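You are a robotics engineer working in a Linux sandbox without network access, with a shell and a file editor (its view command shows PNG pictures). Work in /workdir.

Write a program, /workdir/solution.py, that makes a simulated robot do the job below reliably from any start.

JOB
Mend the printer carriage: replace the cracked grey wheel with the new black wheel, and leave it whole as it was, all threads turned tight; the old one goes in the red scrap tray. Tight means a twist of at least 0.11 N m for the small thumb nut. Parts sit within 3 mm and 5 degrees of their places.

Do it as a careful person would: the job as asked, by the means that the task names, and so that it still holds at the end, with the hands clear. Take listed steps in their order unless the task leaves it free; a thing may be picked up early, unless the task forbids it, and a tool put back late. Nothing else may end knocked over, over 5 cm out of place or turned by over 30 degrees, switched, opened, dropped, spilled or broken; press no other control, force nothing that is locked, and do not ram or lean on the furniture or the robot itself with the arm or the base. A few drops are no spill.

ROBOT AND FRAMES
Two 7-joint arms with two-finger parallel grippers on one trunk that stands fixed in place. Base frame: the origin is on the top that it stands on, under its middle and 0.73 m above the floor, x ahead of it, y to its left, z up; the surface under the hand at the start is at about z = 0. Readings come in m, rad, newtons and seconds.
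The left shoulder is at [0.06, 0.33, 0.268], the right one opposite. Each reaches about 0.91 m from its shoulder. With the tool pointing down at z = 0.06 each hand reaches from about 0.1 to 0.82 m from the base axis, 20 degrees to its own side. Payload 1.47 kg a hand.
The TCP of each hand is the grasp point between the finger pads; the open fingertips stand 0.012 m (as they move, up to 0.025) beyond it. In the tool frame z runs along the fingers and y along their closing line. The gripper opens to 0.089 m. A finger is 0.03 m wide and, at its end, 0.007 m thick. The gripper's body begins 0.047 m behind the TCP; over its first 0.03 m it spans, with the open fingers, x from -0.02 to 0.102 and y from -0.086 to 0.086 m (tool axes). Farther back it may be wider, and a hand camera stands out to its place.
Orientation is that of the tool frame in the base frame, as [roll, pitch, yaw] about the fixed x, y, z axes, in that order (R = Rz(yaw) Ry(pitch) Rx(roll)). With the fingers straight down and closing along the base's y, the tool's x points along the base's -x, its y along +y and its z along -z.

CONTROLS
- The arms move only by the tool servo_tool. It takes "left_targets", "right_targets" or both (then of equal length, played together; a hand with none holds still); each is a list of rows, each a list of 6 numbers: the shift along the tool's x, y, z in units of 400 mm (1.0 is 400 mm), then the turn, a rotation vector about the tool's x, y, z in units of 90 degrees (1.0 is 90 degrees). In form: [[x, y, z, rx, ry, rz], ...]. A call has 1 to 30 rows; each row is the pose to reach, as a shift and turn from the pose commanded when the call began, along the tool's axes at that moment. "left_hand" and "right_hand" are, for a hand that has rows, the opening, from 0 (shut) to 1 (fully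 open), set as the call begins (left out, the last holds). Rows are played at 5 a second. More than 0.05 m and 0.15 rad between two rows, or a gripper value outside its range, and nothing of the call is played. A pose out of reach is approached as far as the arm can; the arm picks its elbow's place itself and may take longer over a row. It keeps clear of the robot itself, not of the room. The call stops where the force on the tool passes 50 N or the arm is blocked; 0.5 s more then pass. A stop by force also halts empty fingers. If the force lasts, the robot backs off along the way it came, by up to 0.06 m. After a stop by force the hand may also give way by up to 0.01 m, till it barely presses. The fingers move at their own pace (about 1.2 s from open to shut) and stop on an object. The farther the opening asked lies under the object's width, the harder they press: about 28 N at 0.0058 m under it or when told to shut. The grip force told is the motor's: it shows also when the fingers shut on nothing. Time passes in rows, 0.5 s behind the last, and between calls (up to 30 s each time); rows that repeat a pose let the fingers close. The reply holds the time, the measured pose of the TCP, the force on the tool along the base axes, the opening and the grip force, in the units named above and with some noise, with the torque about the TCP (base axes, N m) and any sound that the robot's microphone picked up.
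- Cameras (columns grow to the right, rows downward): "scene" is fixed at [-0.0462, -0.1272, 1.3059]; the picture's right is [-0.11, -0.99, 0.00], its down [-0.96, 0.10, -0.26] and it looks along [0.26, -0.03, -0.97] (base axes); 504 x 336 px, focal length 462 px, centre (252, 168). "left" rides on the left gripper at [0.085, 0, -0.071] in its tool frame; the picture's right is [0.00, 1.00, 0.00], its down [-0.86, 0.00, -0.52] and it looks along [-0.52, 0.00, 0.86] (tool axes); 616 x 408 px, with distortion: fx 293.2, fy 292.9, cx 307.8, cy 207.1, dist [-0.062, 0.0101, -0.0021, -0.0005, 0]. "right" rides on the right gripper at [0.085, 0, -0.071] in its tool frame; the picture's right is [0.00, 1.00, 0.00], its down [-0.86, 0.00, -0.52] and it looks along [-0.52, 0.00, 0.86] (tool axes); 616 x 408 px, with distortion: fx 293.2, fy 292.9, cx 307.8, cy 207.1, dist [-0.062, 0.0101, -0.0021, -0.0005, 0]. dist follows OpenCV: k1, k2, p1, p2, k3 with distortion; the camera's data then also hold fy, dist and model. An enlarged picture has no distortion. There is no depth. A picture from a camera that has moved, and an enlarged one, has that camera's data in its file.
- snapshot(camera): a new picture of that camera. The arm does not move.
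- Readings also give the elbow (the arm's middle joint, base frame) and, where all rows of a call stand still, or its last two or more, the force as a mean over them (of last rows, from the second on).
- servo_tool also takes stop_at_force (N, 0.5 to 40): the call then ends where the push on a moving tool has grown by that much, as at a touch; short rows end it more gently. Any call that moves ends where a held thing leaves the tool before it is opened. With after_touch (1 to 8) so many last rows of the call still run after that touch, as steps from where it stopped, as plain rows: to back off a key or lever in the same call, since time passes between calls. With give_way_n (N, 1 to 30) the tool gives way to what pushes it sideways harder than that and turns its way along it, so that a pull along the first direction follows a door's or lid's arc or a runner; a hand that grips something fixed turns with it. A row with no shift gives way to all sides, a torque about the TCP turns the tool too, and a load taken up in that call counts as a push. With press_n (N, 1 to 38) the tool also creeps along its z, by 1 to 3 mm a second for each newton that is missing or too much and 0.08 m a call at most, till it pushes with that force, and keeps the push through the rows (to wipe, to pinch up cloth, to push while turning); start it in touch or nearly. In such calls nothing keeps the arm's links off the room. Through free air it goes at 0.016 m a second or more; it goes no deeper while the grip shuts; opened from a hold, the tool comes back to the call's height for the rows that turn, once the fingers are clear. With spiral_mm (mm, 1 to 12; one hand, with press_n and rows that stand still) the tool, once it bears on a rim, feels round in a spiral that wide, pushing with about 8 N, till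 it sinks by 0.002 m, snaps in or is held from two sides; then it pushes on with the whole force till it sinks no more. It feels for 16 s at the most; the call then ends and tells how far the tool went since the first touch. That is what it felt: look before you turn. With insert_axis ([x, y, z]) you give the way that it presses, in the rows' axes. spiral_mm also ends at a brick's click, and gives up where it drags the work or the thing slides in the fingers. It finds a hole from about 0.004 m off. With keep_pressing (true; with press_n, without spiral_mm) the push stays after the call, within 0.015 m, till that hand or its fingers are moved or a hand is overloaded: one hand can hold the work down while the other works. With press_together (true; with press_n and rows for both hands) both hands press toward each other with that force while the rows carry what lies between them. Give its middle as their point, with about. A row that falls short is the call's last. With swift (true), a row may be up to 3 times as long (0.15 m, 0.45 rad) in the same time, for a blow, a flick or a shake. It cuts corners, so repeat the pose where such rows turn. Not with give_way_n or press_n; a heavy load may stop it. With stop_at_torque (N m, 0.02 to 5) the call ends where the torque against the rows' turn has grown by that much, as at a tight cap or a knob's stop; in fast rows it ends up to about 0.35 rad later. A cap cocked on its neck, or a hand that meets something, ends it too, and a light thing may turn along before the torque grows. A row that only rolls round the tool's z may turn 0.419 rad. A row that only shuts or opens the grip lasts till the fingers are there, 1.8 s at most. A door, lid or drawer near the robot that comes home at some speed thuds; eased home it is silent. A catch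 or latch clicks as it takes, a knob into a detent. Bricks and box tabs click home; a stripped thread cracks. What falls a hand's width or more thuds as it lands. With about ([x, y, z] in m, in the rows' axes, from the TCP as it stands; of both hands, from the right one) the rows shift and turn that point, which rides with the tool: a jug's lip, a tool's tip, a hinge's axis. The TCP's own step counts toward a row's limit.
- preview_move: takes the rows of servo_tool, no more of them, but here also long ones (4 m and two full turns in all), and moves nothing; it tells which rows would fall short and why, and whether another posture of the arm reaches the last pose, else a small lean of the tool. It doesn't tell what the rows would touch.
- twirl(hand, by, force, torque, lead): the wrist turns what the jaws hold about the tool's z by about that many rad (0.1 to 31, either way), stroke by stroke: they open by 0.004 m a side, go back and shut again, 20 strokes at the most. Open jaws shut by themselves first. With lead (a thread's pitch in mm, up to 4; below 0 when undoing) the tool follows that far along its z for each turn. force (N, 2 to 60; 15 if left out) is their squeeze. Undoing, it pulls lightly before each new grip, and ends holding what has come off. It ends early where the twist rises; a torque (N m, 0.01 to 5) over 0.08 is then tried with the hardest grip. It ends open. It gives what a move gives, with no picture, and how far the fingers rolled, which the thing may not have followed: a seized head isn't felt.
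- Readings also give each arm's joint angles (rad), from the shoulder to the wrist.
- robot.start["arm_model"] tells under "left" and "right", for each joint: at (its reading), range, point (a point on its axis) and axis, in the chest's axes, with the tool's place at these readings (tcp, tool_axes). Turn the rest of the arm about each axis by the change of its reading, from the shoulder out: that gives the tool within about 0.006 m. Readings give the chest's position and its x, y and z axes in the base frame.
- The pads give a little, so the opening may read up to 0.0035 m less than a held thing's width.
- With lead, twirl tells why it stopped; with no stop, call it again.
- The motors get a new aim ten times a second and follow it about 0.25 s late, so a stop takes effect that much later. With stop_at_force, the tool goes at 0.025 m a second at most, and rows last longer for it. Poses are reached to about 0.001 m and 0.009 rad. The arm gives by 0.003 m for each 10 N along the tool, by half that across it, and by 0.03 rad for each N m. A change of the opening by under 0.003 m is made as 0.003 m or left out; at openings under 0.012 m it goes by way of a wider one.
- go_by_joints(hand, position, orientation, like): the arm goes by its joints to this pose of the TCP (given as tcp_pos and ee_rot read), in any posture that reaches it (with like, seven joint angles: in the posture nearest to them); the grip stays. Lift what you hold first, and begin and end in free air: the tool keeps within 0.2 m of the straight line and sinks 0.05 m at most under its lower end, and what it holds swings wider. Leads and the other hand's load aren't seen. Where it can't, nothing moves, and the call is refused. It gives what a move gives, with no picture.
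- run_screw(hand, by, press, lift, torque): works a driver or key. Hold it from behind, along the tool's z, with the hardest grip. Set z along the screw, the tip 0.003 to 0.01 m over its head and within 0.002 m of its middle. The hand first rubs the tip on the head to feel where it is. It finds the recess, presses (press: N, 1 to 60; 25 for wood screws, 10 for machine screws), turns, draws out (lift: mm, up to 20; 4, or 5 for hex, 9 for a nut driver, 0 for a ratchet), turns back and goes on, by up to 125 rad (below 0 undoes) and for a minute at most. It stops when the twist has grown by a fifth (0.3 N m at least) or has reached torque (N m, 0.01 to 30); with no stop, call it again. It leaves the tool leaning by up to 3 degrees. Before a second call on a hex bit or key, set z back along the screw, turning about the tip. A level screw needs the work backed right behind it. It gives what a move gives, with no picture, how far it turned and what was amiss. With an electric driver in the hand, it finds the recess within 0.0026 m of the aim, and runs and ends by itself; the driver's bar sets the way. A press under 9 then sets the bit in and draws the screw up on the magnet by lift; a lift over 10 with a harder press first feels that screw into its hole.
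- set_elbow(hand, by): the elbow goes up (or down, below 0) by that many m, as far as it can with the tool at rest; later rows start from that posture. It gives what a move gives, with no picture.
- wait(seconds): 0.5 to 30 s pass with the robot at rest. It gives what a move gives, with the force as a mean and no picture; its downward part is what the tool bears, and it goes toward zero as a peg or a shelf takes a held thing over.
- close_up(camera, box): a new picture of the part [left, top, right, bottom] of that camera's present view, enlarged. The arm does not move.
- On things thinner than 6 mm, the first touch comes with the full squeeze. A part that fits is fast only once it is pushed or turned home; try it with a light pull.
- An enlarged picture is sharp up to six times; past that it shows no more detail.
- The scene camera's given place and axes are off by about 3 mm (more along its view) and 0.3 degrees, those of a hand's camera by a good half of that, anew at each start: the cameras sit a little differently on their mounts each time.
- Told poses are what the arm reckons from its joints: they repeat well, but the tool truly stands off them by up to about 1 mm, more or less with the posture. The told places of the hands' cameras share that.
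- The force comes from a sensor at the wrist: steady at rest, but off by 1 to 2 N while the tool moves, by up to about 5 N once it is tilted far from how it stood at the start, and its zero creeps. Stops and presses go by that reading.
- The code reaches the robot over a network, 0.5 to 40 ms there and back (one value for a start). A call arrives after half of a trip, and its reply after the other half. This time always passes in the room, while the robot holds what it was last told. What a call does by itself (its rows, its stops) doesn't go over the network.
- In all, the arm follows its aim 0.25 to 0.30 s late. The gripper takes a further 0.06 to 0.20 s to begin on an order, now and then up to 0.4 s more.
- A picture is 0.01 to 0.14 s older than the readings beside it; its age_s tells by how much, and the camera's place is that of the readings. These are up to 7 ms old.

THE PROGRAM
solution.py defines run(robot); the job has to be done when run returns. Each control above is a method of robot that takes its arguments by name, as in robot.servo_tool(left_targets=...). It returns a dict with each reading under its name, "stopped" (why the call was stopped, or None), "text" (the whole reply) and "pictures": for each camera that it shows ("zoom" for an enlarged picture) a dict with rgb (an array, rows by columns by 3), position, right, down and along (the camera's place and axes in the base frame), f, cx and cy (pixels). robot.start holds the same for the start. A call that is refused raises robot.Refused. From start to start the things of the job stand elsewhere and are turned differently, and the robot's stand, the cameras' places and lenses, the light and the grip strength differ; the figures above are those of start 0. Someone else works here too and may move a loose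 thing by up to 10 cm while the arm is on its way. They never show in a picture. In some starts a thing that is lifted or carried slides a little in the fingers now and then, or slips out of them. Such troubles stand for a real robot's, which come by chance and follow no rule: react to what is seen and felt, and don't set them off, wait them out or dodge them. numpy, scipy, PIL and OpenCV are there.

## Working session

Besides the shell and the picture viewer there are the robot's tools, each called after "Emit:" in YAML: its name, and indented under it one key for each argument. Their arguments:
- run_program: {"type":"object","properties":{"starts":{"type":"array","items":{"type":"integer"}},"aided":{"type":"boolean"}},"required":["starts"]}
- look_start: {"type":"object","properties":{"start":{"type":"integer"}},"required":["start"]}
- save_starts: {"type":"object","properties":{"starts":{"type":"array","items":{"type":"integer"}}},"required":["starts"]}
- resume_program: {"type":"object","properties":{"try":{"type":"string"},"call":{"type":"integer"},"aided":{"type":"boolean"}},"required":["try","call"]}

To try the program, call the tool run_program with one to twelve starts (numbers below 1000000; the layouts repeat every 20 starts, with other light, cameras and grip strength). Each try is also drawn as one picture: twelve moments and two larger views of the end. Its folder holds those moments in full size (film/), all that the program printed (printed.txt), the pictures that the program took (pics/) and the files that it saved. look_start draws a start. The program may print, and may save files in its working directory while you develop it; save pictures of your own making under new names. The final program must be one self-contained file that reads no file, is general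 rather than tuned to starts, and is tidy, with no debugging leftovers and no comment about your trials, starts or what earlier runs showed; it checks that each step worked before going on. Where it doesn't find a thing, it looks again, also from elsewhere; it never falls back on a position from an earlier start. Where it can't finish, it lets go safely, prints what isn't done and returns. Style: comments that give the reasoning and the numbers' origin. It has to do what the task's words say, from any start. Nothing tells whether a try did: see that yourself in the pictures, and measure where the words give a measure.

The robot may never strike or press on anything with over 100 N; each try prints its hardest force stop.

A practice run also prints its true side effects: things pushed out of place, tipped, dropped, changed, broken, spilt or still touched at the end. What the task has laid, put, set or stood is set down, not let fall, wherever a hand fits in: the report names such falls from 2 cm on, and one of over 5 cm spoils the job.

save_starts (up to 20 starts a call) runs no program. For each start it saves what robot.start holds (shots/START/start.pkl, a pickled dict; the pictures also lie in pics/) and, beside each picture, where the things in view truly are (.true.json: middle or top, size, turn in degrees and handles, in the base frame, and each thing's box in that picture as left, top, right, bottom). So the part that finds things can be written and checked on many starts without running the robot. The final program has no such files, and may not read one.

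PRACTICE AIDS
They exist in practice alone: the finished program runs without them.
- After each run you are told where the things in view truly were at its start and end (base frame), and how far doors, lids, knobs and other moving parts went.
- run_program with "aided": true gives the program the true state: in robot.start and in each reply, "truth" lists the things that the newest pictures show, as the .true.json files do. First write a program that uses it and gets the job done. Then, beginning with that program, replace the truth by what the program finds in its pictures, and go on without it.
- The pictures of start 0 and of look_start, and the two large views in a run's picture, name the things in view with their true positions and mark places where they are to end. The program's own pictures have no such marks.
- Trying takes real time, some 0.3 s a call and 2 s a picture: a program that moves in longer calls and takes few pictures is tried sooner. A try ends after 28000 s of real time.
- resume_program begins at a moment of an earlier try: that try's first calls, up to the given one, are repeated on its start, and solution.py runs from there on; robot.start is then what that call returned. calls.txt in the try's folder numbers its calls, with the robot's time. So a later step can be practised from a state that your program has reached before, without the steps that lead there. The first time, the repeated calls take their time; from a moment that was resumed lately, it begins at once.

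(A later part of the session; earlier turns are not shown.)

Emit:
run_program:
  starts: [212,213,214,215,216,217,218,219,220,221,222,223]
  aided: false

```text
start 212: the program ran to its end; ended at 1262 s after 650 calls; force stops 0; side effects: none; picture: runs/039_start212/film.png
truly, at the start (base frame, m): print head middle [0.377, -0.087, 0.044], turned -57.0 degrees; black wheel middle [0.21, -0.248, 0.005], turned -174.0 degrees; black wheel middle [0.389, -0.046, 0.059], turned -57.0 degrees; black wheel middle [0.419, -0.093, 0.059], turned -57.0 degrees; back plate middle [0.386, -0.081, 0.07], turned -57.0 degrees; small thumb nut middle [0.368, -0.093, 0.084], turned -57.0 degrees; small thumb nut middle [0.389, -0.046, 0.084], turned -57.0 degrees; small thumb nut middle [0.419, -0.093, 0.084], turned -57.0 degrees; cracked grey wheel middle [0.368, -0.093, 0.059], turned -57.0 degrees; red scrap tray top [0.31, -0.269, 0.004], turned 146.0 degrees; leaflet middle [0.582, -0.362, 0.133], turned -83.0 degrees; resin bishop middle [0.445, 0.17, 0.028], turned -180.0 degrees; resin pawn middle [0.37, 0.17, 0.022], turned -180.0 degrees; red scrap tray middle [0.31, -0.269, 0.012], turned 146.0 degrees; resin rook middle [0.425, 0.245, 0.025], turned -180.0 degrees; brown flat box left back ear middle [0.395, -0.688, 0.002], turned to 0.0 degrees (shut 90.0, open 0.0)
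truly, at the end (base frame, m): print head middle [0.38, -0.086, 0.044], turned -57.0 degrees; black wheel middle [0.371, -0.092, 0.059], turned -180.0 degrees; black wheel middle [0.391, -0.045, 0.059], turned -57.0 degrees; black wheel middle [0.421, -0.092, 0.059], turned -56.0 degrees; back plate middle [0.388, -0.08, 0.07], turned -56.0 degrees; small thumb nut middle [0.37, -0.092, 0.084], turned 66.0 degrees; small thumb nut middle [0.391, -0.045, 0.084], turned 36.0 degrees; small thumb nut middle [0.422, -0.092, 0.084], turned 74.0 degrees; cracked grey wheel middle [0.309, -0.269, 0.009], turned -66.0 degrees; red scrap tray top [0.31, -0.269, 0.004], turned 146.0 degrees; mold base middle [0.37, 0.43, 0.049], turned -90.0 degrees; top frame middle [0.23, 0.43, 0.016], turned -90.0 degrees; leaflet middle [0.589, 0.43, 0.133], turned -90.0 degrees; leaflet middle [0.582, -0.362, 0.133], turned -83.0 degrees; corner post middle [0.305, 0.26, 0.035], turned 0.0 degrees; corner post middle [0.24, 0.26, 0.035], turned 90.0 degrees
truly, parts that move: brown flat box left back ear turns from 90 (shut) to 0 (open) degrees: 0 at the start, 0 to 0 on the way, 0 at the end; brown flat box left side turns from 90 (shut) to 0 (open) degrees: 0 at the start, 0 to 0 on the way, 0 at the end; brown flat box left front ear turns from 90 (shut) to 0 (open) degrees: -0 at the start, -0 to -0 on the way, -0 at the end
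The new wheel is on, the nuts are tight, and the old wheel is in the tray.

start 213: the program ran to its end; ended at 1212 s after 645 calls; force stops 0; side effects: none; picture: runs/039_start213/film.png
truly, at the start (base frame, m): print head middle [0.226, -0.066, 0.044], turned -46.0 degrees; black wheel middle [0.225, -0.365, 0.005], turned 159.0 degrees; black wheel middle [0.229, -0.024, 0.059], turned -46.0 degrees; back plate middle [0.233, -0.059, 0.07], turned -46.0 degrees; small thumb nut middle [0.218, -0.074, 0.084], turned -46.0 degrees; small thumb nut middle [0.229, -0.024, 0.084], turned -46.0 degrees; small thumb nut middle [0.268, -0.064, 0.084], turned -46.0 degrees; cracked grey wheel middle [0.218, -0.074, 0.059], turned -46.0 degrees; red scrap tray top [0.306, -0.24, 0.004], turned -9.0 degrees; leaflet middle [0.51, -0.3, 0.133], turned -77.0 degrees; brown flat box left back ear middle [0.345, -0.688, 0.002], turned to 0.0 degrees (shut 90.0, open 0.0); brown flat box left lid wing middle [0.456, -0.698, 0.002], turned to 0.0 degrees (shut 90.0, open 0.0); resin bishop middle [0.395, 0.17, 0.028], turned -180.0 degrees; red scrap tray middle [0.306, -0.24, 0.012], turned -9.0 degrees; resin pawn middle [0.32, 0.17, 0.022], turned -180.0 degrees; brown flat box left side middle [0.233, -0.688, 0.002], turned to 0.0 degrees (shut 90.0, open 0.0)
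truly, at the end (base frame, m): print head middle [0.226, -0.067, 0.044], turned -46.0 degrees; black wheel middle [0.218, -0.075, 0.059], turned -149.0 degrees; black wheel middle [0.229, -0.025, 0.059], turned -46.0 degrees; black wheel middle [0.268, -0.065, 0.059], turned -46.0 degrees; back plate middle [0.233, -0.06, 0.07], turned -46.0 degrees; small thumb nut middle [0.218, -0.075, 0.084], turned 44.0 degrees; small thumb nut middle [0.23, -0.024, 0.084], turned 34.0 degrees; small thumb nut middle [0.269, -0.065, 0.084], turned 176.0 degrees; cracked grey wheel middle [0.307, -0.241, 0.009], turned -40.0 degrees; red scrap tray top [0.306, -0.24, 0.004], turned -9.0 degrees; leaflet middle [0.539, 0.43, 0.133], turned -90.0 degrees; mold base middle [0.32, 0.43, 0.049], turned -90.0 degrees; leaflet middle [0.51, -0.3, 0.133], turned -77.0 degrees; top frame middle [0.18, 0.43, 0.016], turned -90.0 degrees; corner post middle [0.255, 0.26, 0.035], turned 0.0 degrees; brown flat box left back ear middle [0.345, -0.688, 0.002], turned to 0.0 degrees (shut 90.0, open 0.0)
truly, parts that move: brown flat box left back ear turns from 90 (shut) to 0 (open) degrees: 0 at the start, 0 to 0 on the way, 0 at the end; brown flat box left lid wing turns from 90 (shut) to 0 (open) degrees: 0 at the start, 0 to 0 on the way, 0 at the end; brown flat box left side turns from 90 (shut) to 0 (open) degrees: 0 at the start, 0 to 0 on the way, 0 at the end; brown flat box lid turns from 90 (shut) to 0 (open) degrees: 0 at the start, 0 to 0 on the way, 0 at the end
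The new wheel is on, the nuts are tight, and the old wheel is in the tray.

start 214: the program ran to its end; ended at 1149 s after 610 calls; force stops 0; side effects: none; picture: runs/039_start214/film.png
truly, at the start (base frame, m): print head middle [0.135, -0.117, 0.044], turned -90.0 degrees; black wheel middle [0.331, -0.233, 0.005], turned 70.0 degrees; black wheel middle [0.167, -0.089, 0.059], turned -90.0 degrees; back plate middle [0.146, -0.117, 0.07], turned -90.0 degrees; small thumb nut middle [0.124, -0.117, 0.084], turned -90.0 degrees; small thumb nut middle [0.167, -0.089, 0.084], turned -90.0 degrees; small thumb nut middle [0.167, -0.145, 0.084], turned -90.0 degrees; cracked grey wheel middle [0.124, -0.117, 0.059], turned -90.0 degrees; red scrap tray top [0.369, -0.141, 0.004], turned -97.0 degrees; red scrap tray middle [0.369, -0.141, 0.012], turned -97.0 degrees; leaflet middle [0.559, -0.252, 0.133], turned -94.0 degrees; resin pawn middle [0.37, 0.17, 0.022], turned 180.0 degrees; resin bishop middle [0.445, 0.17, 0.028], turned 180.0 degrees; corner post middle [0.305, 0.195, 0.035], turned -90.0 degrees; resin rook middle [0.425, 0.245, 0.025], turned 180.0 degrees; corner post middle [0.305, 0.26, 0.035], turned 0.0 degrees
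truly, at the end (base frame, m): print head middle [0.136, -0.116, 0.044], turned -90.0 degrees; black wheel middle [0.125, -0.116, 0.059], turned 88.0 degrees; black wheel middle [0.168, -0.088, 0.059], turned -90.0 degrees; black wheel middle [0.168, -0.144, 0.059], turned -91.0 degrees; back plate middle [0.146, -0.116, 0.07], turned -90.0 degrees; small thumb nut middle [0.125, -0.116, 0.084], turned 42.0 degrees; small thumb nut middle [0.168, -0.088, 0.084], turned 46.0 degrees; small thumb nut middle [0.167, -0.144, 0.084], turned 40.0 degrees; cracked grey wheel middle [0.368, -0.141, 0.009], turned -82.0 degrees; red scrap tray top [0.369, -0.141, 0.004], turned -97.0 degrees; mold base middle [0.37, 0.43, 0.049], turned -90.0 degrees; top frame middle [0.23, 0.43, 0.016], turned -90.0 degrees; leaflet middle [0.589, 0.43, 0.133], turned -90.0 degrees; corner post middle [0.305, 0.26, 0.035], turned 0.0 degrees; corner post middle [0.24, 0.26, 0.035], turned 90.0 degrees; brown flat box left side middle [0.283, -0.688, 0.002], turned to 0.0 degrees (shut 90.0, open 0.0)
truly, parts that move: brown flat box left side turns from 90 (shut) to 0 (open) degrees: 0 at the start, 0 to 0 on the way, 0 at the end; brown flat box left back ear turns from 90 (shut) to 0 (open) degrees: 0 at the start, 0 to 0 on the way, 0 at the end; brown flat box left front ear turns from 90 (shut) to 0 (open) degrees: -0 at the start, -0 to -0 on the way, -0 at the end
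The new wheel is on, the nuts are tight, and the old wheel is in the tray.

start 215: the program ran to its end; ended at 1174 s after 601 calls; force stops 0; side effects: none; picture: runs/039_start215/film.png
truly, at the start (base frame, m): print head middle [0.306, -0.154, 0.044], turned -104.0 degrees; black wheel middle [0.346, 0.0, 0.005], turned -94.0 degrees; black wheel middle [0.344, -0.135, 0.059], turned -104.0 degrees; black wheel middle [0.33, -0.189, 0.059], turned -104.0 degrees; back plate middle [0.316, -0.157, 0.07], turned -104.0 degrees; small thumb nut middle [0.295, -0.151, 0.084], turned -104.0 degrees; small thumb nut middle [0.344, -0.135, 0.084], turned -104.0 degrees; small thumb nut middle [0.33, -0.189, 0.084], turned -104.0 degrees; cracked grey wheel middle [0.295, -0.151, 0.059], turned -104.0 degrees; leaflet middle [0.545, -0.16, 0.133], turned -91.0 degrees; brown flat box left back ear middle [0.345, -0.588, 0.002], turned to 0.0 degrees (shut 90.0, open 0.0); brown flat box left lid wing middle [0.456, -0.598, 0.002], turned to 0.0 degrees (shut 90.0, open 0.0); red scrap tray middle [0.133, -0.149, 0.012], turned 105.0 degrees; brown flat box left side middle [0.233, -0.588, 0.002], turned to 0.0 degrees (shut 90.0, open 0.0); resin bishop middle [0.395, 0.27, 0.028], turned -180.0 degrees; resin pawn middle [0.32, 0.27, 0.022], turned -180.0 degrees
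truly, at the end (base frame, m): print head middle [0.304, -0.153, 0.044], turned -104.0 degrees; black wheel middle [0.293, -0.15, 0.059], turned -154.0 degrees; black wheel middle [0.342, -0.134, 0.059], turned -105.0 degrees; black wheel middle [0.328, -0.188, 0.059], turned -105.0 degrees; back plate middle [0.314, -0.156, 0.07], turned -105.0 degrees; small thumb nut middle [0.293, -0.15, 0.084], turned 42.0 degrees; small thumb nut middle [0.342, -0.134, 0.084], turned 84.0 degrees; small thumb nut middle [0.328, -0.188, 0.084], turned -23.0 degrees; cracked grey wheel middle [0.132, -0.149, 0.009], turned -121.0 degrees; red scrap tray top [0.133, -0.149, 0.004], turned 105.0 degrees; leaflet middle [0.539, 0.53, 0.133], turned -90.0 degrees; mold base middle [0.32, 0.53, 0.049], turned -90.0 degrees; corner post middle [0.255, 0.36, 0.035], turned 0.0 degrees; brown flat box left back ear middle [0.345, -0.588, 0.002], turned to 0.0 degrees (shut 90.0, open 0.0); resin rook middle [0.375, 0.345, 0.025], turned -180.0 degrees; corner post middle [0.19, 0.36, 0.035], turned 90.0 degrees
truly, parts that move: brown flat box left back ear turns from 90 (shut) to 0 (open) degrees: 0 at the start, 0 to 0 on the way, 0 at the end; brown flat box left lid wing turns from 90 (shut) to 0 (open) degrees: 0 at the start, 0 to 0 on the way, 0 at the end; brown flat box left side turns from 90 (shut) to 0 (open) degrees: 0 at the start, 0 to 0 on the way, 0 at the end; brown flat box lid turns from 90 (shut) to 0 (open) degrees: 0 at the start, 0 to 0 on the way, 0 at the end; brown flat box back wall turns from 90 (shut) to 0 (open) degrees: -0 at the start, -0 to -0 on the way, -0 at the end; brown flat box left front ear turns from 90 (shut) to 0 (open) degrees: -0 at the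 start, -0 to -0 on the way, -0 at the end
The new wheel is on, the nuts are tight, and the old wheel is in the tray.

start 216: the program ran to its end; ended at 1583 s after 898 calls; force stops 0; side effects: none; picture: runs/039_start216/film.png
truly, at the start (base frame, m): print head middle [0.214, 0.15, 0.044], turned -136.0 degrees; black wheel middle [0.339, -0.004, 0.005], turned -169.0 degrees; back plate middle [0.221, 0.142, 0.07], turned -136.0 degrees; small thumb nut middle [0.206, 0.158, 0.084], turned -136.0 degrees; small thumb nut middle [0.256, 0.146, 0.084], turned -136.0 degrees; small thumb nut middle [0.216, 0.107, 0.084], turned -136.0 degrees; red scrap tray top [0.193, -0.048, 0.004], turned 132.0 degrees; leaflet middle [0.501, 0.094, 0.133], turned -92.0 degrees; resin bishop middle [0.395, 0.42, 0.028], turned -180.0 degrees; resin pawn middle [0.32, 0.42, 0.022], turned -180.0 degrees; resin rook middle [0.375, 0.495, 0.025], turned -180.0 degrees; leaflet middle [0.539, 0.68, 0.133], turned -90.0 degrees; mold base middle [0.32, 0.68, 0.049], turned -90.0 degrees
truly, at the end (base frame, m): print head middle [0.213, 0.15, 0.044], turned -136.0 degrees; black wheel middle [0.205, 0.157, 0.059], turned 89.0 degrees; black wheel middle [0.255, 0.146, 0.059], turned -136.0 degrees; black wheel middle [0.215, 0.107, 0.059], turned -135.0 degrees; back plate middle [0.221, 0.142, 0.07], turned -136.0 degrees; small thumb nut middle [0.205, 0.158, 0.084], turned 1.0 degrees; small thumb nut middle [0.255, 0.146, 0.084], turned 38.0 degrees; small thumb nut middle [0.215, 0.107, 0.084], turned -148.0 degrees; cracked grey wheel middle [0.193, -0.048, 0.009], turned -48.0 degrees; red scrap tray top [0.193, -0.048, 0.004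], turned 132.0 degrees; corner post middle [0.255, 0.51, 0.035], turned 0.0 degrees; corner post middle [0.255, 0.445, 0.035], turned -90.0 degrees; resin rook middle [0.375, 0.495, 0.025], turned -180.0 degrees; resin pawn middle [0.32, 0.42, 0.022], turned -180.0 degrees; corner post middle [0.19, 0.51, 0.035], turned 90.0 degrees; resin bishop middle [0.395, 0.42, 0.028], turned -180.0 degrees
truly, parts that move: brown flat box left back ear turns from 90 (shut) to 0 (open) degrees: 0 at the start, 0 to 0 on the way, 0 at the end; brown flat box back wall turns from 90 (shut) to 0 (open) degrees: -0 at the start, -0 to -0 on the way, -0 at the end; brown flat box left side turns from 90 (shut) to 0 (open) degrees: 0 at the start, 0 to 0 on the way, 0 at the end; brown flat box left lid wing turns from 90 (shut) to 0 (open) degrees: 0 at the start, 0 to 0 on the way, 0 at the end; brown flat box lid turns from 90 (shut) to 0 (open) degrees: 0 at the start, 0 to 0 on the way, 0 at the end; brown flat box left front ear turns from 90 (shut) to 0 (open) degrees: -0 at the start, -0 to -0 on the way, -0 at the end
Mishap: the thumb nut 1 slipped out of the fingers.
Mishap: the thumb nut 1 takes the carriage with it.
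Mishap: the thumb nut 1 doesn't come off its thread.
Mishap: the thumb nut 1 slipped out of the fingers.
Mishap: the thumb nut 1 slipped out of the fingers.
The new wheel is on, the nuts are tight, and the old wheel is in the tray.

start 217: the program ran to its end; ended at 1236 s after 654 calls; force stops 0; side effects: none; picture: runs/039_start217/film.png
truly, at the start (base frame, m): print head middle [0.357, -0.099, 0.044], turned -124.0 degrees; black wheel middle [0.155, -0.108, 0.005], turned -127.0 degrees; black wheel middle [0.399, -0.094, 0.059], turned -124.0 degrees; black wheel middle [0.368, -0.14, 0.059], turned -124.0 degrees; back plate middle [0.366, -0.105, 0.07], turned -124.0 degrees; small thumb nut middle [0.348, -0.093, 0.084], turned -124.0 degrees; small thumb nut middle [0.399, -0.094, 0.084], turned -124.0 degrees; small thumb nut middle [0.368, -0.14, 0.084], turned -124.0 degrees; cracked grey wheel middle [0.348, -0.093, 0.059], turned -124.0 degrees; red scrap tray top [0.195, -0.265, 0.004], turned -138.0 degrees; leaflet middle [0.54, -0.09, 0.133], turned -89.0 degrees; brown flat box left lid wing middle [0.456, -0.648, 0.002], turned to 0.0 degrees (shut 90.0, open 0.0); brown flat box left back ear middle [0.345, -0.638, 0.002], turned to 0.0 degrees (shut 90.0, open 0.0); brown flat box lid middle [0.452, -0.75, 0.002], turned to 0.0 degrees (shut 90.0, open 0.0); brown flat box lid flap middle [0.555, -0.75, 0.002], turned to 0.0 degrees (shut 90.0, open 0.0); brown flat box back wall middle [0.345, -0.75, 0.002], turned to -0.0 degrees (shut 90.0, open 0.0)
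truly, at the end (base frame, m): print head middle [0.359, -0.1, 0.044], turned -124.0 degrees; black wheel middle [0.35, -0.094, 0.059], turned -163.0 degrees; black wheel middle [0.401, -0.094, 0.059], turned -123.0 degrees; black wheel middle [0.37, -0.141, 0.059], turned -123.0 degrees; back plate middle [0.368, -0.106, 0.07], turned -123.0 degrees; small thumb nut middle [0.35, -0.094, 0.084], turned -48.0 degrees; small thumb nut middle [0.401, -0.095, 0.084], turned 37.0 degrees; small thumb nut middle [0.37, -0.141, 0.084], turned -22.0 degrees; cracked grey wheel middle [0.195, -0.265, 0.009], turned 137.0 degrees; red scrap tray top [0.195, -0.265, 0.004], turned -138.0 degrees; leaflet middle [0.539, 0.48, 0.133], turned -90.0 degrees; mold base middle [0.32, 0.48, 0.049], turned -90.0 degrees; top frame middle [0.18, 0.48, 0.016], turned -90.0 degrees; corner post middle [0.255, 0.31, 0.035], turned 0.0 degrees; brown flat box left back ear middle [0.345, -0.638, 0.002], turned to 0.0 degrees (shut 90.0, open 0.0); resin rook middle [0.375, 0.295, 0.025], turned 180.0 degrees
truly, parts that move: brown flat box left lid wing turns from 90 (shut) to 0 (open) degrees: 0 at the start, 0 to 0 on the way, 0 at the end; brown flat box left back ear turns from 90 (shut) to 0 (open) degrees: 0 at the start, 0 to 0 on the way, 0 at the end; brown flat box lid turns from 90 (shut) to 0 (open) degrees: 0 at the start, 0 to 0 on the way, 0 at the end; brown flat box lid flap turns from 90 (shut) to 0 (open) degrees: 0 at the start, 0 to 0 on the way, 0 at the end; brown flat box back wall turns from 90 (shut) to 0 (open) degrees: -0 at the start, -0 to -0 on the way, -0 at the end; brown flat box left side turns from 90 (shut) to 0 (open) degrees: 0 at the start, 0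 to 0 on the way, 0 at the end; brown flat box left front ear turns from 90 (shut) to 0 (open) degrees: -0 at the start, -0 to -0 on the way, -0 at the end
The new wheel is on, the nuts are tight, and the old wheel is in the tray.

start 218: the program ran to its end; ended at 1197 s after 630 calls; force stops 0; side effects: none; picture: runs/039_start218/film.png
truly, at the start (base frame, m): print head middle [0.288, -0.098, 0.044], turned -85.0 degrees; black wheel middle [0.133, -0.191, 0.005], turned 50.0 degrees; black wheel middle [0.318, -0.067, 0.059], turned -85.0 degrees; black wheel middle [0.323, -0.123, 0.059], turned -85.0 degrees; back plate middle [0.299, -0.097, 0.07], turned -85.0 degrees; small thumb nut middle [0.277, -0.099, 0.084], turned -85.0 degrees; small thumb nut middle [0.318, -0.067, 0.084], turned -85.0 degrees; small thumb nut middle [0.323, -0.123, 0.084], turned -85.0 degrees; cracked grey wheel middle [0.277, -0.099, 0.059], turned -85.0 degrees; red scrap tray top [0.213, -0.281, 0.004], turned -179.0 degrees; brown flat box left back ear middle [0.395, -0.688, 0.002], turned to 0.0 degrees (shut 90.0, open 0.0); leaflet middle [0.494, -0.244, 0.133], turned -96.0 degrees; brown flat box left side middle [0.283, -0.688, 0.002], turned to 0.0 degrees (shut 90.0, open 0.0); brown flat box left lid wing middle [0.506, -0.698, 0.002], turned to 0.0 degrees (shut 90.0, open 0.0); resin bishop middle [0.445, 0.17, 0.028], turned -180.0 degrees; resin pawn middle [0.37, 0.17, 0.022], turned -180.0 degrees
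truly, at the end (base frame, m): print head middle [0.288, -0.098, 0.044], turned -85.0 degrees; black wheel middle [0.278, -0.1, 0.059], turned -111.0 degrees; black wheel middle [0.317, -0.068, 0.059], turned -86.0 degrees; black wheel middle [0.322, -0.124, 0.059], turned -85.0 degrees; back plate middle [0.298, -0.098, 0.07], turned -85.0 degrees; small thumb nut middle [0.277, -0.099, 0.084], turned 14.0 degrees; small thumb nut middle [0.318, -0.068, 0.084], turned -130.0 degrees; small thumb nut middle [0.323, -0.124, 0.084], turned -170.0 degrees; cracked grey wheel middle [0.212, -0.282, 0.009], turned -54.0 degrees; red scrap tray top [0.213, -0.281, 0.004], turned -179.0 degrees; mold base middle [0.37, 0.43, 0.049], turned -90.0 degrees; top frame middle [0.23, 0.43, 0.016], turned -90.0 degrees; leaflet middle [0.589, 0.43, 0.133], turned -90.0 degrees; corner post middle [0.305, 0.26, 0.035], turned 0.0 degrees; leaflet middle [0.494, -0.244, 0.133], turned -96.0 degrees; corner post middle [0.24, 0.26, 0.035], turned 90.0 degrees
truly, parts that move: brown flat box left back ear turns from 90 (shut) to 0 (open) degrees: 0 at the start, 0 to 0 on the way, 0 at the end; brown flat box left side turns from 90 (shut) to 0 (open) degrees: 0 at the start, 0 to 0 on the way, 0 at the end; brown flat box left lid wing turns from 90 (shut) to 0 (open) degrees: 0 at the start, 0 to 0 on the way, 0 at the end; brown flat box left front ear turns from 90 (shut) to 0 (open) degrees: -0 at the start, -0 to -0 on the way, -0 at the end
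Mishap: the black wheel slipped out of the fingers.
The new wheel is on, the nuts are tight, and the old wheel is in the tray.

start 219: the program ran to its end; ended at 1178 s after 610 calls; force stops 0; side effects: none; picture: runs/039_start219/film.png
truly, at the start (base frame, m): print head middle [0.298, -0.236, 0.044], turned -98.0 degrees; black wheel middle [0.38, -0.173, 0.005], turned -35.0 degrees; black wheel middle [0.333, -0.212, 0.059], turned -98.0 degrees; black wheel middle [0.326, -0.268, 0.059], turned -98.0 degrees; back plate middle [0.308, -0.237, 0.07], turned -98.0 degrees; small thumb nut middle [0.287, -0.234, 0.084], turned -97.0 degrees; small thumb nut middle [0.333, -0.212, 0.084], turned -97.0 degrees; small thumb nut middle [0.326, -0.268, 0.084], turned -97.0 degrees; cracked grey wheel middle [0.287, -0.234, 0.059], turned -98.0 degrees; red scrap tray top [0.3, -0.36, 0.004], turned -90.0 degrees; leaflet middle [0.539, -0.132, 0.133], turned -86.0 degrees; resin bishop middle [0.445, 0.22, 0.028], turned 180.0 degrees; resin pawn middle [0.37, 0.22, 0.022], turned 180.0 degrees; red scrap tray middle [0.3, -0.36, 0.012], turned -90.0 degrees; brown flat box left back ear middle [0.395, -0.638, 0.002], turned to 0.0 degrees (shut 90.0, open 0.0); brown flat box left side middle [0.283, -0.638, 0.002], turned to 0.0 degrees (shut 90.0, open 0.0)
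truly, at the end (base frame, m): print head middle [0.295, -0.235, 0.044], turned -98.0 degrees; black wheel middle [0.285, -0.234, 0.059], turned -39.0 degrees; black wheel middle [0.331, -0.212, 0.059], turned -98.0 degrees; black wheel middle [0.323, -0.267, 0.059], turned -98.0 degrees; back plate middle [0.306, -0.236, 0.07], turned -98.0 degrees; small thumb nut middle [0.284, -0.234, 0.084], turned 54.0 degrees; small thumb nut middle [0.331, -0.212, 0.084], turned 55.0 degrees; small thumb nut middle [0.323, -0.267, 0.084], turned 88.0 degrees; cracked grey wheel middle [0.299, -0.363, 0.009], turned -109.0 degrees; red scrap tray top [0.3, -0.36, 0.004], turned -90.0 degrees; mold base middle [0.37, 0.48, 0.049], turned -90.0 degrees; top frame middle [0.23, 0.48, 0.016], turned -90.0 degrees; corner post middle [0.305, 0.31, 0.035], turned 0.0 degrees; leaflet middle [0.589, 0.48, 0.133], turned -90.0 degrees; red scrap tray middle [0.3, -0.36, 0.012], turned -90.0 degrees; corner post middle [0.24, 0.31, 0.035], turned 90.0 degrees
truly, parts that move: brown flat box left back ear turns from 90 (shut) to 0 (open) degrees: 0 at the start, 0 to 0 on the way, 0 at the end; brown flat box left side turns from 90 (shut) to 0 (open) degrees: 0 at the start, 0 to 0 on the way, 0 at the end; brown flat box left lid wing turns from 90 (shut) to 0 (open) degrees: 0 at the start, 0 to 0 on the way, 0 at the end; brown flat box left front ear turns from 90 (shut) to 0 (open) degrees: -0 at the start, -0 to -0 on the way, -0 at the end
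The new wheel is on, the nuts are tight, and the old wheel is in the tray.

start 220: the program ran to its end; ended at 1201 s after 624 calls; force stops 0; side effects: none; picture: runs/039_start220/film.png
truly, at the start (base frame, m): print head middle [0.306, -0.086, 0.044], turned -32.0 degrees; black wheel middle [0.3, -0.044, 0.059], turned -32.0 degrees; black wheel middle [0.347, -0.073, 0.059], turned -32.0 degrees; back plate middle [0.312, -0.077, 0.07], turned -32.0 degrees; small thumb nut middle [0.3, -0.095, 0.084], turned -32.0 degrees; small thumb nut middle [0.3, -0.044, 0.084], turned -32.0 degrees; small thumb nut middle [0.347, -0.073, 0.084], turned -32.0 degrees; cracked grey wheel middle [0.3, -0.095, 0.059], turned -32.0 degrees; red scrap tray top [0.302, -0.234, 0.004], turned 37.0 degrees; leaflet middle [0.562, -0.246, 0.133], turned -100.0 degrees; brown flat box left lid wing middle [0.506, -0.598, 0.002], turned to 0.0 degrees (shut 90.0, open 0.0); brown flat box left back ear middle [0.395, -0.588, 0.002], turned to 0.0 degrees (shut 90.0, open 0.0); red scrap tray middle [0.302, -0.234, 0.012], turned 37.0 degrees; brown flat box left side middle [0.283, -0.588, 0.002], turned to 0.0 degrees (shut 90.0, open 0.0); brown flat box lid middle [0.502, -0.7, 0.002], turned to 0.0 degrees (shut 90.0, open 0.0); brown flat box back wall middle [0.395, -0.7, 0.002], turned to -0.0 degrees (shut 90.0, open 0.0)
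truly, at the end (base frame, m): print head middle [0.306, -0.085, 0.044], turned -32.0 degrees; black wheel middle [0.301, -0.094, 0.059], turned 4.0 degrees; black wheel middle [0.299, -0.043, 0.059], turned -32.0 degrees; black wheel middle [0.347, -0.073, 0.059], turned -31.0 degrees; back plate middle [0.312, -0.076, 0.07], turned -32.0 degrees; small thumb nut middle [0.301, -0.094, 0.084], turned 31.0 degrees; small thumb nut middle [0.3, -0.043, 0.084], turned -130.0 degrees; small thumb nut middle [0.347, -0.072, 0.084], turned -156.0 degrees; cracked grey wheel middle [0.303, -0.237, 0.009], turned -25.0 degrees; red scrap tray top [0.302, -0.234, 0.004], turned 37.0 degrees; corner post middle [0.305, 0.36, 0.035], turned 0.0 degrees; mold base middle [0.37, 0.53, 0.049], turned -90.0 degrees; top frame middle [0.23, 0.53, 0.016], turned -90.0 degrees; corner post middle [0.24, 0.36, 0.035], turned 90.0 degrees; brown flat box left side middle [0.283, -0.588, 0.002], turned to 0.0 degrees (shut 90.0, open 0.0); brown flat box left back ear middle [0.395, -0.588, 0.002], turned to 0.0 degrees (shut 90.0, open 0.0)
truly, parts that move: brown flat box left lid wing turns from 90 (shut) to 0 (open) degrees: 0 at the start, 0 to 0 on the way, 0 at the end; brown flat box left back ear turns from 90 (shut) to 0 (open) degrees: 0 at the start, 0 to 0 on the way, 0 at the end; brown flat box left side turns from 90 (shut) to 0 (open) degrees: 0 at the start, 0 to 0 on the way, 0 at the end; brown flat box lid turns from 90 (shut) to 0 (open) degrees: 0 at the start, 0 to 0 on the way, 0 at the end; brown flat box back wall turns from 90 (shut) to 0 (open) degrees: -0 at the start, -0 to -0 on the way, -0 at the end; brown flat box left front ear turns from 90 (shut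) to 0 (open) degrees: -0 at the start, -0 to -0 on the way, -0 at the end
The new wheel is on, the nuts are tight, and the old wheel is in the tray.

start 221: the program ran to its end; ended at 2069 s after 1111 calls; force stops 0; side effects: none; picture: runs/039_start221/film.png
truly, at the start (base frame, m): print head middle [0.21, -0.011, 0.044], turned -49.0 degrees; black wheel middle [0.333, -0.068, 0.005], turned 130.0 degrees; black wheel middle [0.216, 0.031, 0.059], turned -49.0 degrees; black wheel middle [0.253, -0.011, 0.059], turned -49.0 degrees; back plate middle [0.218, -0.004, 0.07], turned -49.0 degrees; small thumb nut middle [0.202, -0.018, 0.084], turned -49.0 degrees; small thumb nut middle [0.216, 0.031, 0.084], turned -49.0 degrees; small thumb nut middle [0.253, -0.011, 0.084], turned -49.0 degrees; cracked grey wheel middle [0.202, -0.018, 0.059], turned -49.0 degrees; red scrap tray top [0.336, -0.215, 0.004], turned 67.0 degrees; leaflet middle [0.559, -0.177, 0.133], turned -91.0 degrees; resin bishop middle [0.445, 0.27, 0.028], turned 180.0 degrees; red scrap tray middle [0.336, -0.215, 0.012], turned 67.0 degrees; resin pawn middle [0.37, 0.27, 0.022], turned 180.0 degrees; corner post middle [0.305, 0.295, 0.035], turned -90.0 degrees; resin rook middle [0.425, 0.345, 0.025], turned 180.0 degrees
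truly, at the end (base frame, m): print head middle [0.186, -0.009, 0.044], turned -48.0 degrees; black wheel middle [0.177, -0.016, 0.059], turned 127.0 degrees; black wheel middle [0.191, 0.033, 0.059], turned -49.0 degrees; black wheel middle [0.228, -0.008, 0.059], turned -48.0 degrees; back plate middle [0.194, -0.002, 0.07], turned -48.0 degrees; small thumb nut middle [0.178, -0.016, 0.084], turned -91.0 degrees; small thumb nut middle [0.191, 0.033, 0.084], turned -14.0 degrees; small thumb nut middle [0.454, -0.106, 0.011], turned 152.0 degrees; cracked grey wheel middle [0.335, -0.215, 0.009], turned -76.0 degrees; red scrap tray top [0.336, -0.215, 0.004], turned 67.0 degrees; corner post middle [0.305, 0.36, 0.035], turned 0.0 degrees; mold base middle [0.37, 0.53, 0.049], turned -90.0 degrees; top frame middle [0.23, 0.53, 0.016], turned -90.0 degrees; corner post middle [0.24, 0.36, 0.035], turned 90.0 degrees; brown flat box left side middle [0.283, -0.588, 0.002], turned to 0.0 degrees (shut 90.0, open 0.0); leaflet middle [0.589, 0.53, 0.133], turned -90.0 degrees
truly, parts that move: brown flat box left back ear turns from 90 (shut) to 0 (open) degrees: 0 at the start, 0 to 0 on the way, 0 at the end; brown flat box left lid wing turns from 90 (shut) to 0 (open) degrees: 0 at the start, 0 to 0 on the way, 0 at the end; brown flat box left side turns from 90 (shut) to 0 (open) degrees: 0 at the start, 0 to 0 on the way, 0 at the end; brown flat box left front ear turns from 90 (shut) to 0 (open) degrees: -0 at the start, -0 to -0 on the way, -0 at the end
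Mishap: the thumb nut 2 slipped out of the fingers.
Mishap: the thumb nut 3 slipped out of the fingers.
Mishap: the back plate slipped out of the fingers.
Mishap: the thumb nut 1 slipped out of the fingers.
Mishap: the right hand met something.
Mishap: the right hand met something.
Mishap: the thumb nut 2 slipped out of the fingers.
Mishap: the thumb nut 3 slipped out of the fingers.
Mishap: the fingers didn't shut on the thumb nut 3.
Mishap: the fingers didn't shut on the thumb nut 3.
Mishap: the fingers didn't shut on the thumb nut 3.
Mishap: the fingers didn't shut on the thumb nut 3.
Mishap: the fingers didn't shut on the thumb nut 3.
Mishap: the fingers didn't shut on the thumb nut 3.
Mishap: the fingers didn't shut on the thumb nut 3.
Mishap: the fingers didn't shut on the thumb nut 3.
Not done: put on the thumb nut 3; turn the nuts tight; put the carriage back in its place; see that the cracked wheel is in the tray.

start 222: the program ran to its end; ended at 1190 s after 621 calls; force stops 0; side effects: none; picture: runs/039_start222/film.png
truly, at the start (base frame, m): print head middle [0.552, -0.031, 0.044], turned 169.0 degrees; black wheel middle [0.396, -0.046, 0.005], turned 87.0 degrees; black wheel middle [0.573, -0.068, 0.059], turned 169.0 degrees; black wheel middle [0.518, -0.057, 0.059], turned 169.0 degrees; back plate middle [0.55, -0.041, 0.07], turned 169.0 degrees; small thumb nut middle [0.554, -0.02, 0.084], turned 169.0 degrees; small thumb nut middle [0.573, -0.068, 0.084], turned 169.0 degrees; small thumb nut middle [0.518, -0.057, 0.084], turned 169.0 degrees; cracked grey wheel middle [0.554, -0.02, 0.059], turned 169.0 degrees; red scrap tray top [0.272, 0.004, 0.004], turned -1.0 degrees; leaflet middle [0.367,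 -0.259, 0.133], turned 176.0 degrees; red scrap tray middle [0.272, 0.004, 0.012], turned -1.0 degrees; corner post middle [0.795, 0.06, 0.035], turned -180.0 degrees; resin bishop middle [0.77, -0.145, 0.028], turned 90.0 degrees; corner post middle [0.795, -0.005, 0.035], turned -180.0 degrees
truly, at the end (base frame, m): print head middle [0.551, -0.034, 0.044], turned 168.0 degrees; black wheel middle [0.553, -0.023, 0.059], turned 78.0 degrees; black wheel middle [0.571, -0.071, 0.059], turned 168.0 degrees; black wheel middle [0.517, -0.06, 0.059], turned 168.0 degrees; back plate middle [0.549, -0.044, 0.07], turned 169.0 degrees; small thumb nut middle [0.553, -0.023, 0.084], turned 33.0 degrees; small thumb nut middle [0.572, -0.071, 0.084], turned 0.0 degrees; small thumb nut middle [0.517, -0.06, 0.084], turned 54.0 degrees; cracked grey wheel middle [0.271, 0.005, 0.009], turned -135.0 degrees; red scrap tray top [0.272, 0.004, 0.004], turned -1.0 degrees; leaflet middle [0.388, -0.307, 0.133], turned -173.0 degrees
truly, parts that move: brown flat box left side turns from 90 (shut) to 0 (open) degrees: 0 at the start, 0 to 0 on the way, 0 at the end; brown flat box left back ear turns from 90 (shut) to 0 (open) degrees: 0 at the start, 0 to 0 on the way, 0 at the end; brown flat box left front ear turns from 90 (shut) to 0 (open) degrees: -0 at the start, -0 to -0 on the way, -0 at the end; brown flat box left lid wing turns from 90 (shut) to 0 (open) degrees: 0 at the start, 0 to 0 on the way, 0 at the end
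Mishap: the thumb nut 1 slipped out of the fingers.
The new wheel is on, the nuts are tight, and the old wheel is in the tray.

start 223: the program ran to its end; ended at 1187 s after 630 calls; force stops 0; side effects: none; picture: runs/039_start223/film.png
truly, at the start (base frame, m): print head middle [0.346, -0.1, 0.044], turned -128.0 degrees; black wheel middle [0.152, -0.199, 0.005], turned -86.0 degrees; black wheel middle [0.389, -0.098, 0.059], turned -128.0 degrees; black wheel middle [0.354, -0.142, 0.059], turned -128.0 degrees; back plate middle [0.355, -0.107, 0.07], turned -128.0 degrees; small thumb nut middle [0.338, -0.093, 0.084], turned -128.0 degrees; small thumb nut middle [0.389, -0.098, 0.084], turned -128.0 degrees; small thumb nut middle [0.354, -0.142, 0.084], turned -128.0 degrees; cracked grey wheel middle [0.338, -0.093, 0.059], turned -128.0 degrees; red scrap tray top [0.408, -0.26, 0.004], turned -33.0 degrees; leaflet middle [0.582, -0.208, 0.133], turned -91.0 degrees; resin bishop middle [0.445, 0.17, 0.028], turned 180.0 degrees; resin pawn middle [0.37, 0.17, 0.022], turned 180.0 degrees; corner post middle [0.305, 0.195, 0.035], turned -90.0 degrees; resin rook middle [0.425, 0.245, 0.025], turned 180.0 degrees; red scrap tray middle [0.408, -0.26, 0.012], turned -33.0 degrees
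truly, at the end (base frame, m): print head middle [0.346, -0.099, 0.044], turned -128.0 degrees; black wheel middle [0.338, -0.093, 0.059], turned -137.0 degrees; black wheel middle [0.388, -0.097, 0.059], turned -127.0 degrees; black wheel middle [0.355, -0.141, 0.059], turned -127.0 degrees; back plate middle [0.355, -0.106, 0.07], turned -128.0 degrees; small thumb nut middle [0.338, -0.092, 0.084], turned 79.0 degrees; small thumb nut middle [0.389, -0.097, 0.084], turned 55.0 degrees; small thumb nut middle [0.354, -0.141, 0.084], turned 146.0 degrees; cracked grey wheel middle [0.408, -0.26, 0.009], turned -137.0 degrees; red scrap tray top [0.408, -0.26, 0.004], turned -33.0 degrees; mold base middle [0.37, 0.43, 0.049], turned -90.0 degrees; top frame middle [0.23, 0.43, 0.016], turned -90.0 degrees; leaflet middle [0.589, 0.43, 0.133], turned -90.0 degrees; corner post middle [0.305, 0.26, 0.035], turned 0.0 degrees; corner post middle [0.24, 0.26, 0.035], turned 90.0 degrees; brown flat box left side middle [0.283, -0.688, 0.002], turned to 0.0 degrees (shut 90.0, open 0.0)
truly, parts that move: brown flat box left side turns from 90 (shut) to 0 (open) degrees: 0 at the start, 0 to 0 on the way, 0 at the end; brown flat box left back ear turns from 90 (shut) to 0 (open) degrees: 0 at the start, 0 to 0 on the way, 0 at the end; brown flat box left front ear turns from 90 (shut) to 0 (open) degrees: -0 at the start, -0 to -0 on the way, -0 at the end
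The new wheel is on, the nuts are tight, and the old wheel is in the tray.
```

View /workdir/runs/039_start221/film.png

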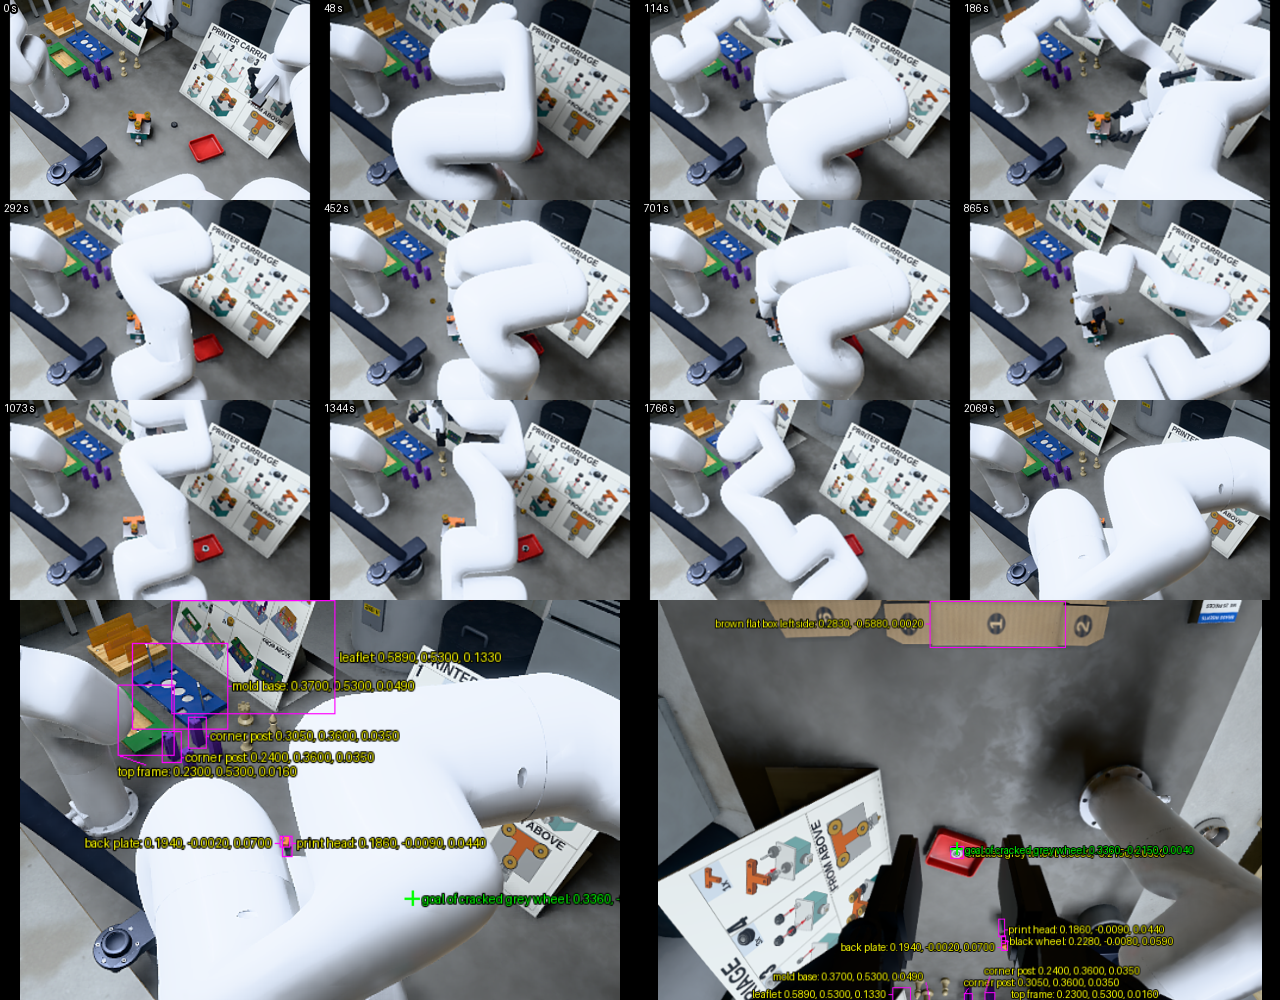

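View /workdir/runs/039_start222/film.png

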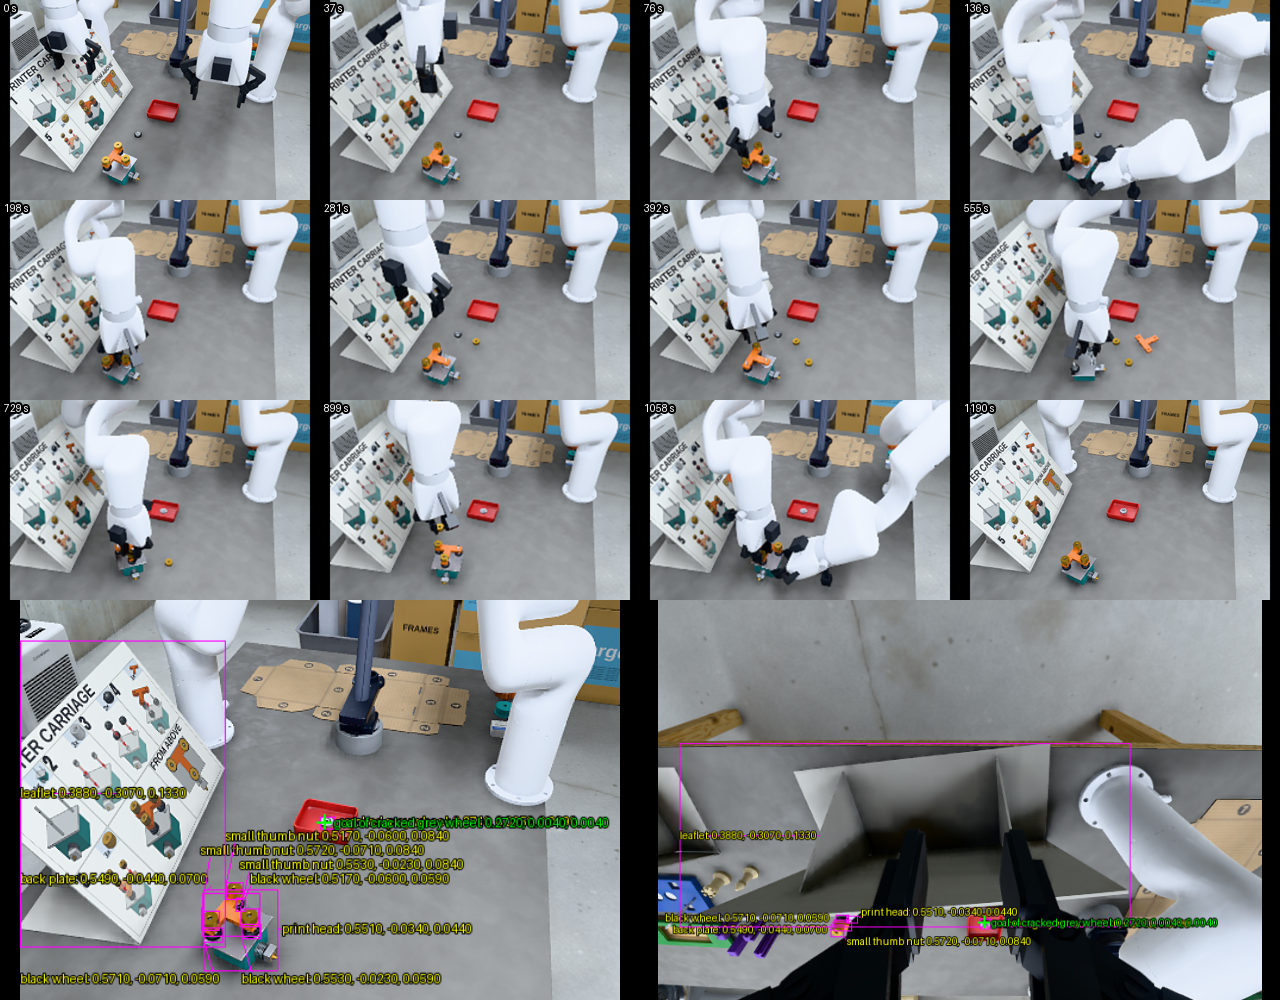

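```bash
cd /workdir && cp solution.py /tmp/solution_039.py && rm -rf /tmp/src_039 && cp -r src /tmp/src_039; ls runs/039_start221/pics | wc -l; ls runs/039_start221/pics | grep png | tail -60 | tr '\n' ' '; echo; awk '$1>=860' runs/039_start221/calls.txt | awk '{printf "%s:%s ", $1, substr($4,1,2)}'; cat dev/mont.py
```

```text
540
814_right.png 816_right.png 818_right.png 820_right.png 822_right.png 824_right.png 826_right.png 830_zoom.png 831_right.png 835_zoom.png 847_left.png 849_left.png 851_left.png 853_left.png 855_left.png 857_left.png 859_left.png 861_left.png 864_right.png 866_right.png 868_right.png 870_right.png 872_right.png 874_right.png 876_right.png 878_right.png 882_zoom.png 896_zoom.png 899_zoom.png 902_right.png 904_right.png 906_right.png 910_zoom.png 913_zoom.png 926_zoom.png 929_zoom.png 932_right.png 934_right.png 936_right.png 940_zoom.png 942_zoom.png 946_zoom.png 949_zoom.png 952_right.png 954_right.png 956_right.png 960_zoom.png 963_zoom.png 975_left.png 977_left.png 979_left.png 981_left.png 983_left.png 985_left.png 987_left.png 989_left.png 992_right.png 994_right.png 996_right.png 998_right.png 
860:se 861:cl 862:se 863:se 864:cl 865:se 866:se 867:sn 868:se 869:sn 870:se 871:sn 872:se 873:se 874:se 875:cl 876:se 877:cl 878:se 879:se 880:cl 881:se 882:se 883:cl 884:se 885:se 886:sn 887:se 888:sn 889:se 890:sn 891:se 892:se 893:se 894:cl 895:se 896:se 897:cl 898:se 899:se 900:se 901:se 902:se 903:se 904:se 905:se 906:go 907:go 908:se 909:sn 910:se 911:sn 912:se 913:sn 914:se 915:sn 916:se 917:sn 918:se 919:sn 920:se 921:sn 922:se 923:sn 924:go 925:se 926:sn 927:se 928:sn 929:se 930:sn 931:se 932:sn 933:se 934:sn 935:se 936:sn 937:se 938:sn 939:se 940:sn 941:se 942:se 943:se 944:cl 945:se 946:se 947:se 948:se 949:se 950:se 951:se 952:se 953:se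 954:se 955:cl 956:se 957:se 958:cl 959:se 960:se 961:sn 962:se 963:sn 964:se 965:sn 966:se 967:se 968:se 969:cl 970:se 971:se 972:cl 973:se 974:se 975:se 976:se 977:se 978:se 979:se 980:se 981:se 982:se 983:cl 984:se 985:se 986:cl 987:se 988:se 989:sn 990:se 991:sn 992:se 993:sn 994:se 995:se 996:se 997:cl 998:se 999:cl 1000:se 1001:cl 1002:go 1003:go 1004:go 1005:se 1006:se 1007:cl 1008:se 1009:cl 1010:se 1011:cl 1012:se 1013:cl 1014:go 1015:go 1016:se 1017:sn 1018:se 1019:sn 1020:se 1021:sn 1022:se 1023:sn 1024:se 1025:sn 1026:se 1027:sn 1028:se 1029:sn 1030:se 1031:sn 1032:go 1033:se 1034:sn 1035:se 1036:sn 1037:se 1038:sn 1039:se 1040:sn 1041:se 1042:sn 1043:se 1044:sn 1045:se 1046:sn 1047:se 1048:sn 1049:se 1050:se 1051:se 1052:cl 1053:sn 1054:se 1055:se 1056:cl 1057:se 1058:se 1059:cl 1060:se 1061:se 1062:sn 1063:se 1064:sn 1065:se 1066:sn 1067:se 1068:se 1069:se 1070:cl 1071:se 1072:se 1073:cl 1074:se 1075:se 1076:cl 1077:se 1078:se 1079:sn 1080:se 1081:sn 1082:se 1083:sn 1084:se 1085:se 1086:se 1087:cl 1088:se 1089:se 1090:cl 1091:se 1092:se 1093:se 1094:se 1095:se 1096:se 1097:se 1098:se 1099:se 1100:se 1101:cl 1102:se 1103:se 1104:se 1105:se 1106:se 1107:se 1108:se 1109:se 1110:go 1111:go import sys
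from PIL import Image, ImageDraw
out=sys.argv[1]; cols=int(sys.argv[2]); sc=float(sys.argv[3]); fs=sys.argv[4:]
ims=[Image.open(f).convert('RGB') for f in fs]
w=int(max(i.width for i in ims)*sc); h=int(max(i.height for i in ims)*sc)
M=Image.new('RGB',(w*cols,h*((len(ims)+cols-1)//cols)))
for k,(i,f) in enumerate(zip(ims,fs)):
    i=i.resize((int(i.width*sc),int(i.height*sc)),Image.LANCZOS)
    ImageDraw.Draw(i).text((3,3),'/'.join(f.split('/')[-3:]),fill=(255,255,0))
    M.paste(i,((k%cols)*w,(k//cols)*h))
M.save(out)
```

```bash
cd /workdir && ls runs/039_start222/film; python dev/mont.py /tmp/m222.png 3 0.8 runs/039_start222/film/0{0,1,2,3,4,5,6,7,8}_*.png; cd runs/039_start221/pics; F=$(ls | grep zoom.png | sort -n | tail -20); cd /workdir; python dev/mont.py /tmp/m221.png 5 0.4 $(for f in $F; do echo runs/039_start221/pics/$f; done); ls runs/039_start222/pics | grep png | sort -n | sed -n 35,120p | tr '\n' ' '
```

```text
00_0s.png
01_37s.png
02_76s.png
03_136s.png
04_198s.png
05_281s.png
06_392s.png
07_555s.png
08_729s.png
09_899s.png
10_1058s.png
11_1190s.png
094_zoom.png 102_zoom.png 117_zoom.png 132_zoom.png 166_zoom.png 205_zoom.png 209_right.png 211_right.png 213_right.png 216_zoom.png 219_zoom.png 255_zoom.png 262_zoom.png 297_zoom.png 306_zoom.png 308_zoom.png 323_zoom.png 330_zoom.png 331_zoom.png 333_zoom.png 348_right.png 358_zoom.png 361_zoom.png 371_zoom.png 376_zoom.png 386_zoom.png 388_zoom.png 392_zoom.png 401_zoom.png 406_zoom.png 418_zoom.png 420_zoom.png 423_zoom.png 432_zoom.png 437_zoom.png 465_zoom.png 468_right.png 470_right.png 472_right.png 476_zoom.png 479_zoom.png 481_zoom.png 484_zoom.png 493_zoom.png 498_zoom.png 527_zoom.png 529_zoom.png 531_zoom.png 534_zoom.png 544_zoom.png 549_zoom.png 578_zoom.png 580_zoom.png 582_zoom.png 584_zoom.png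 594_zoom.png 599_zoom.png 626_zoom.png 634_zoom.png 654_zoom.png 660_zoom.png 674_zoom.png 677_zoom.png 
```

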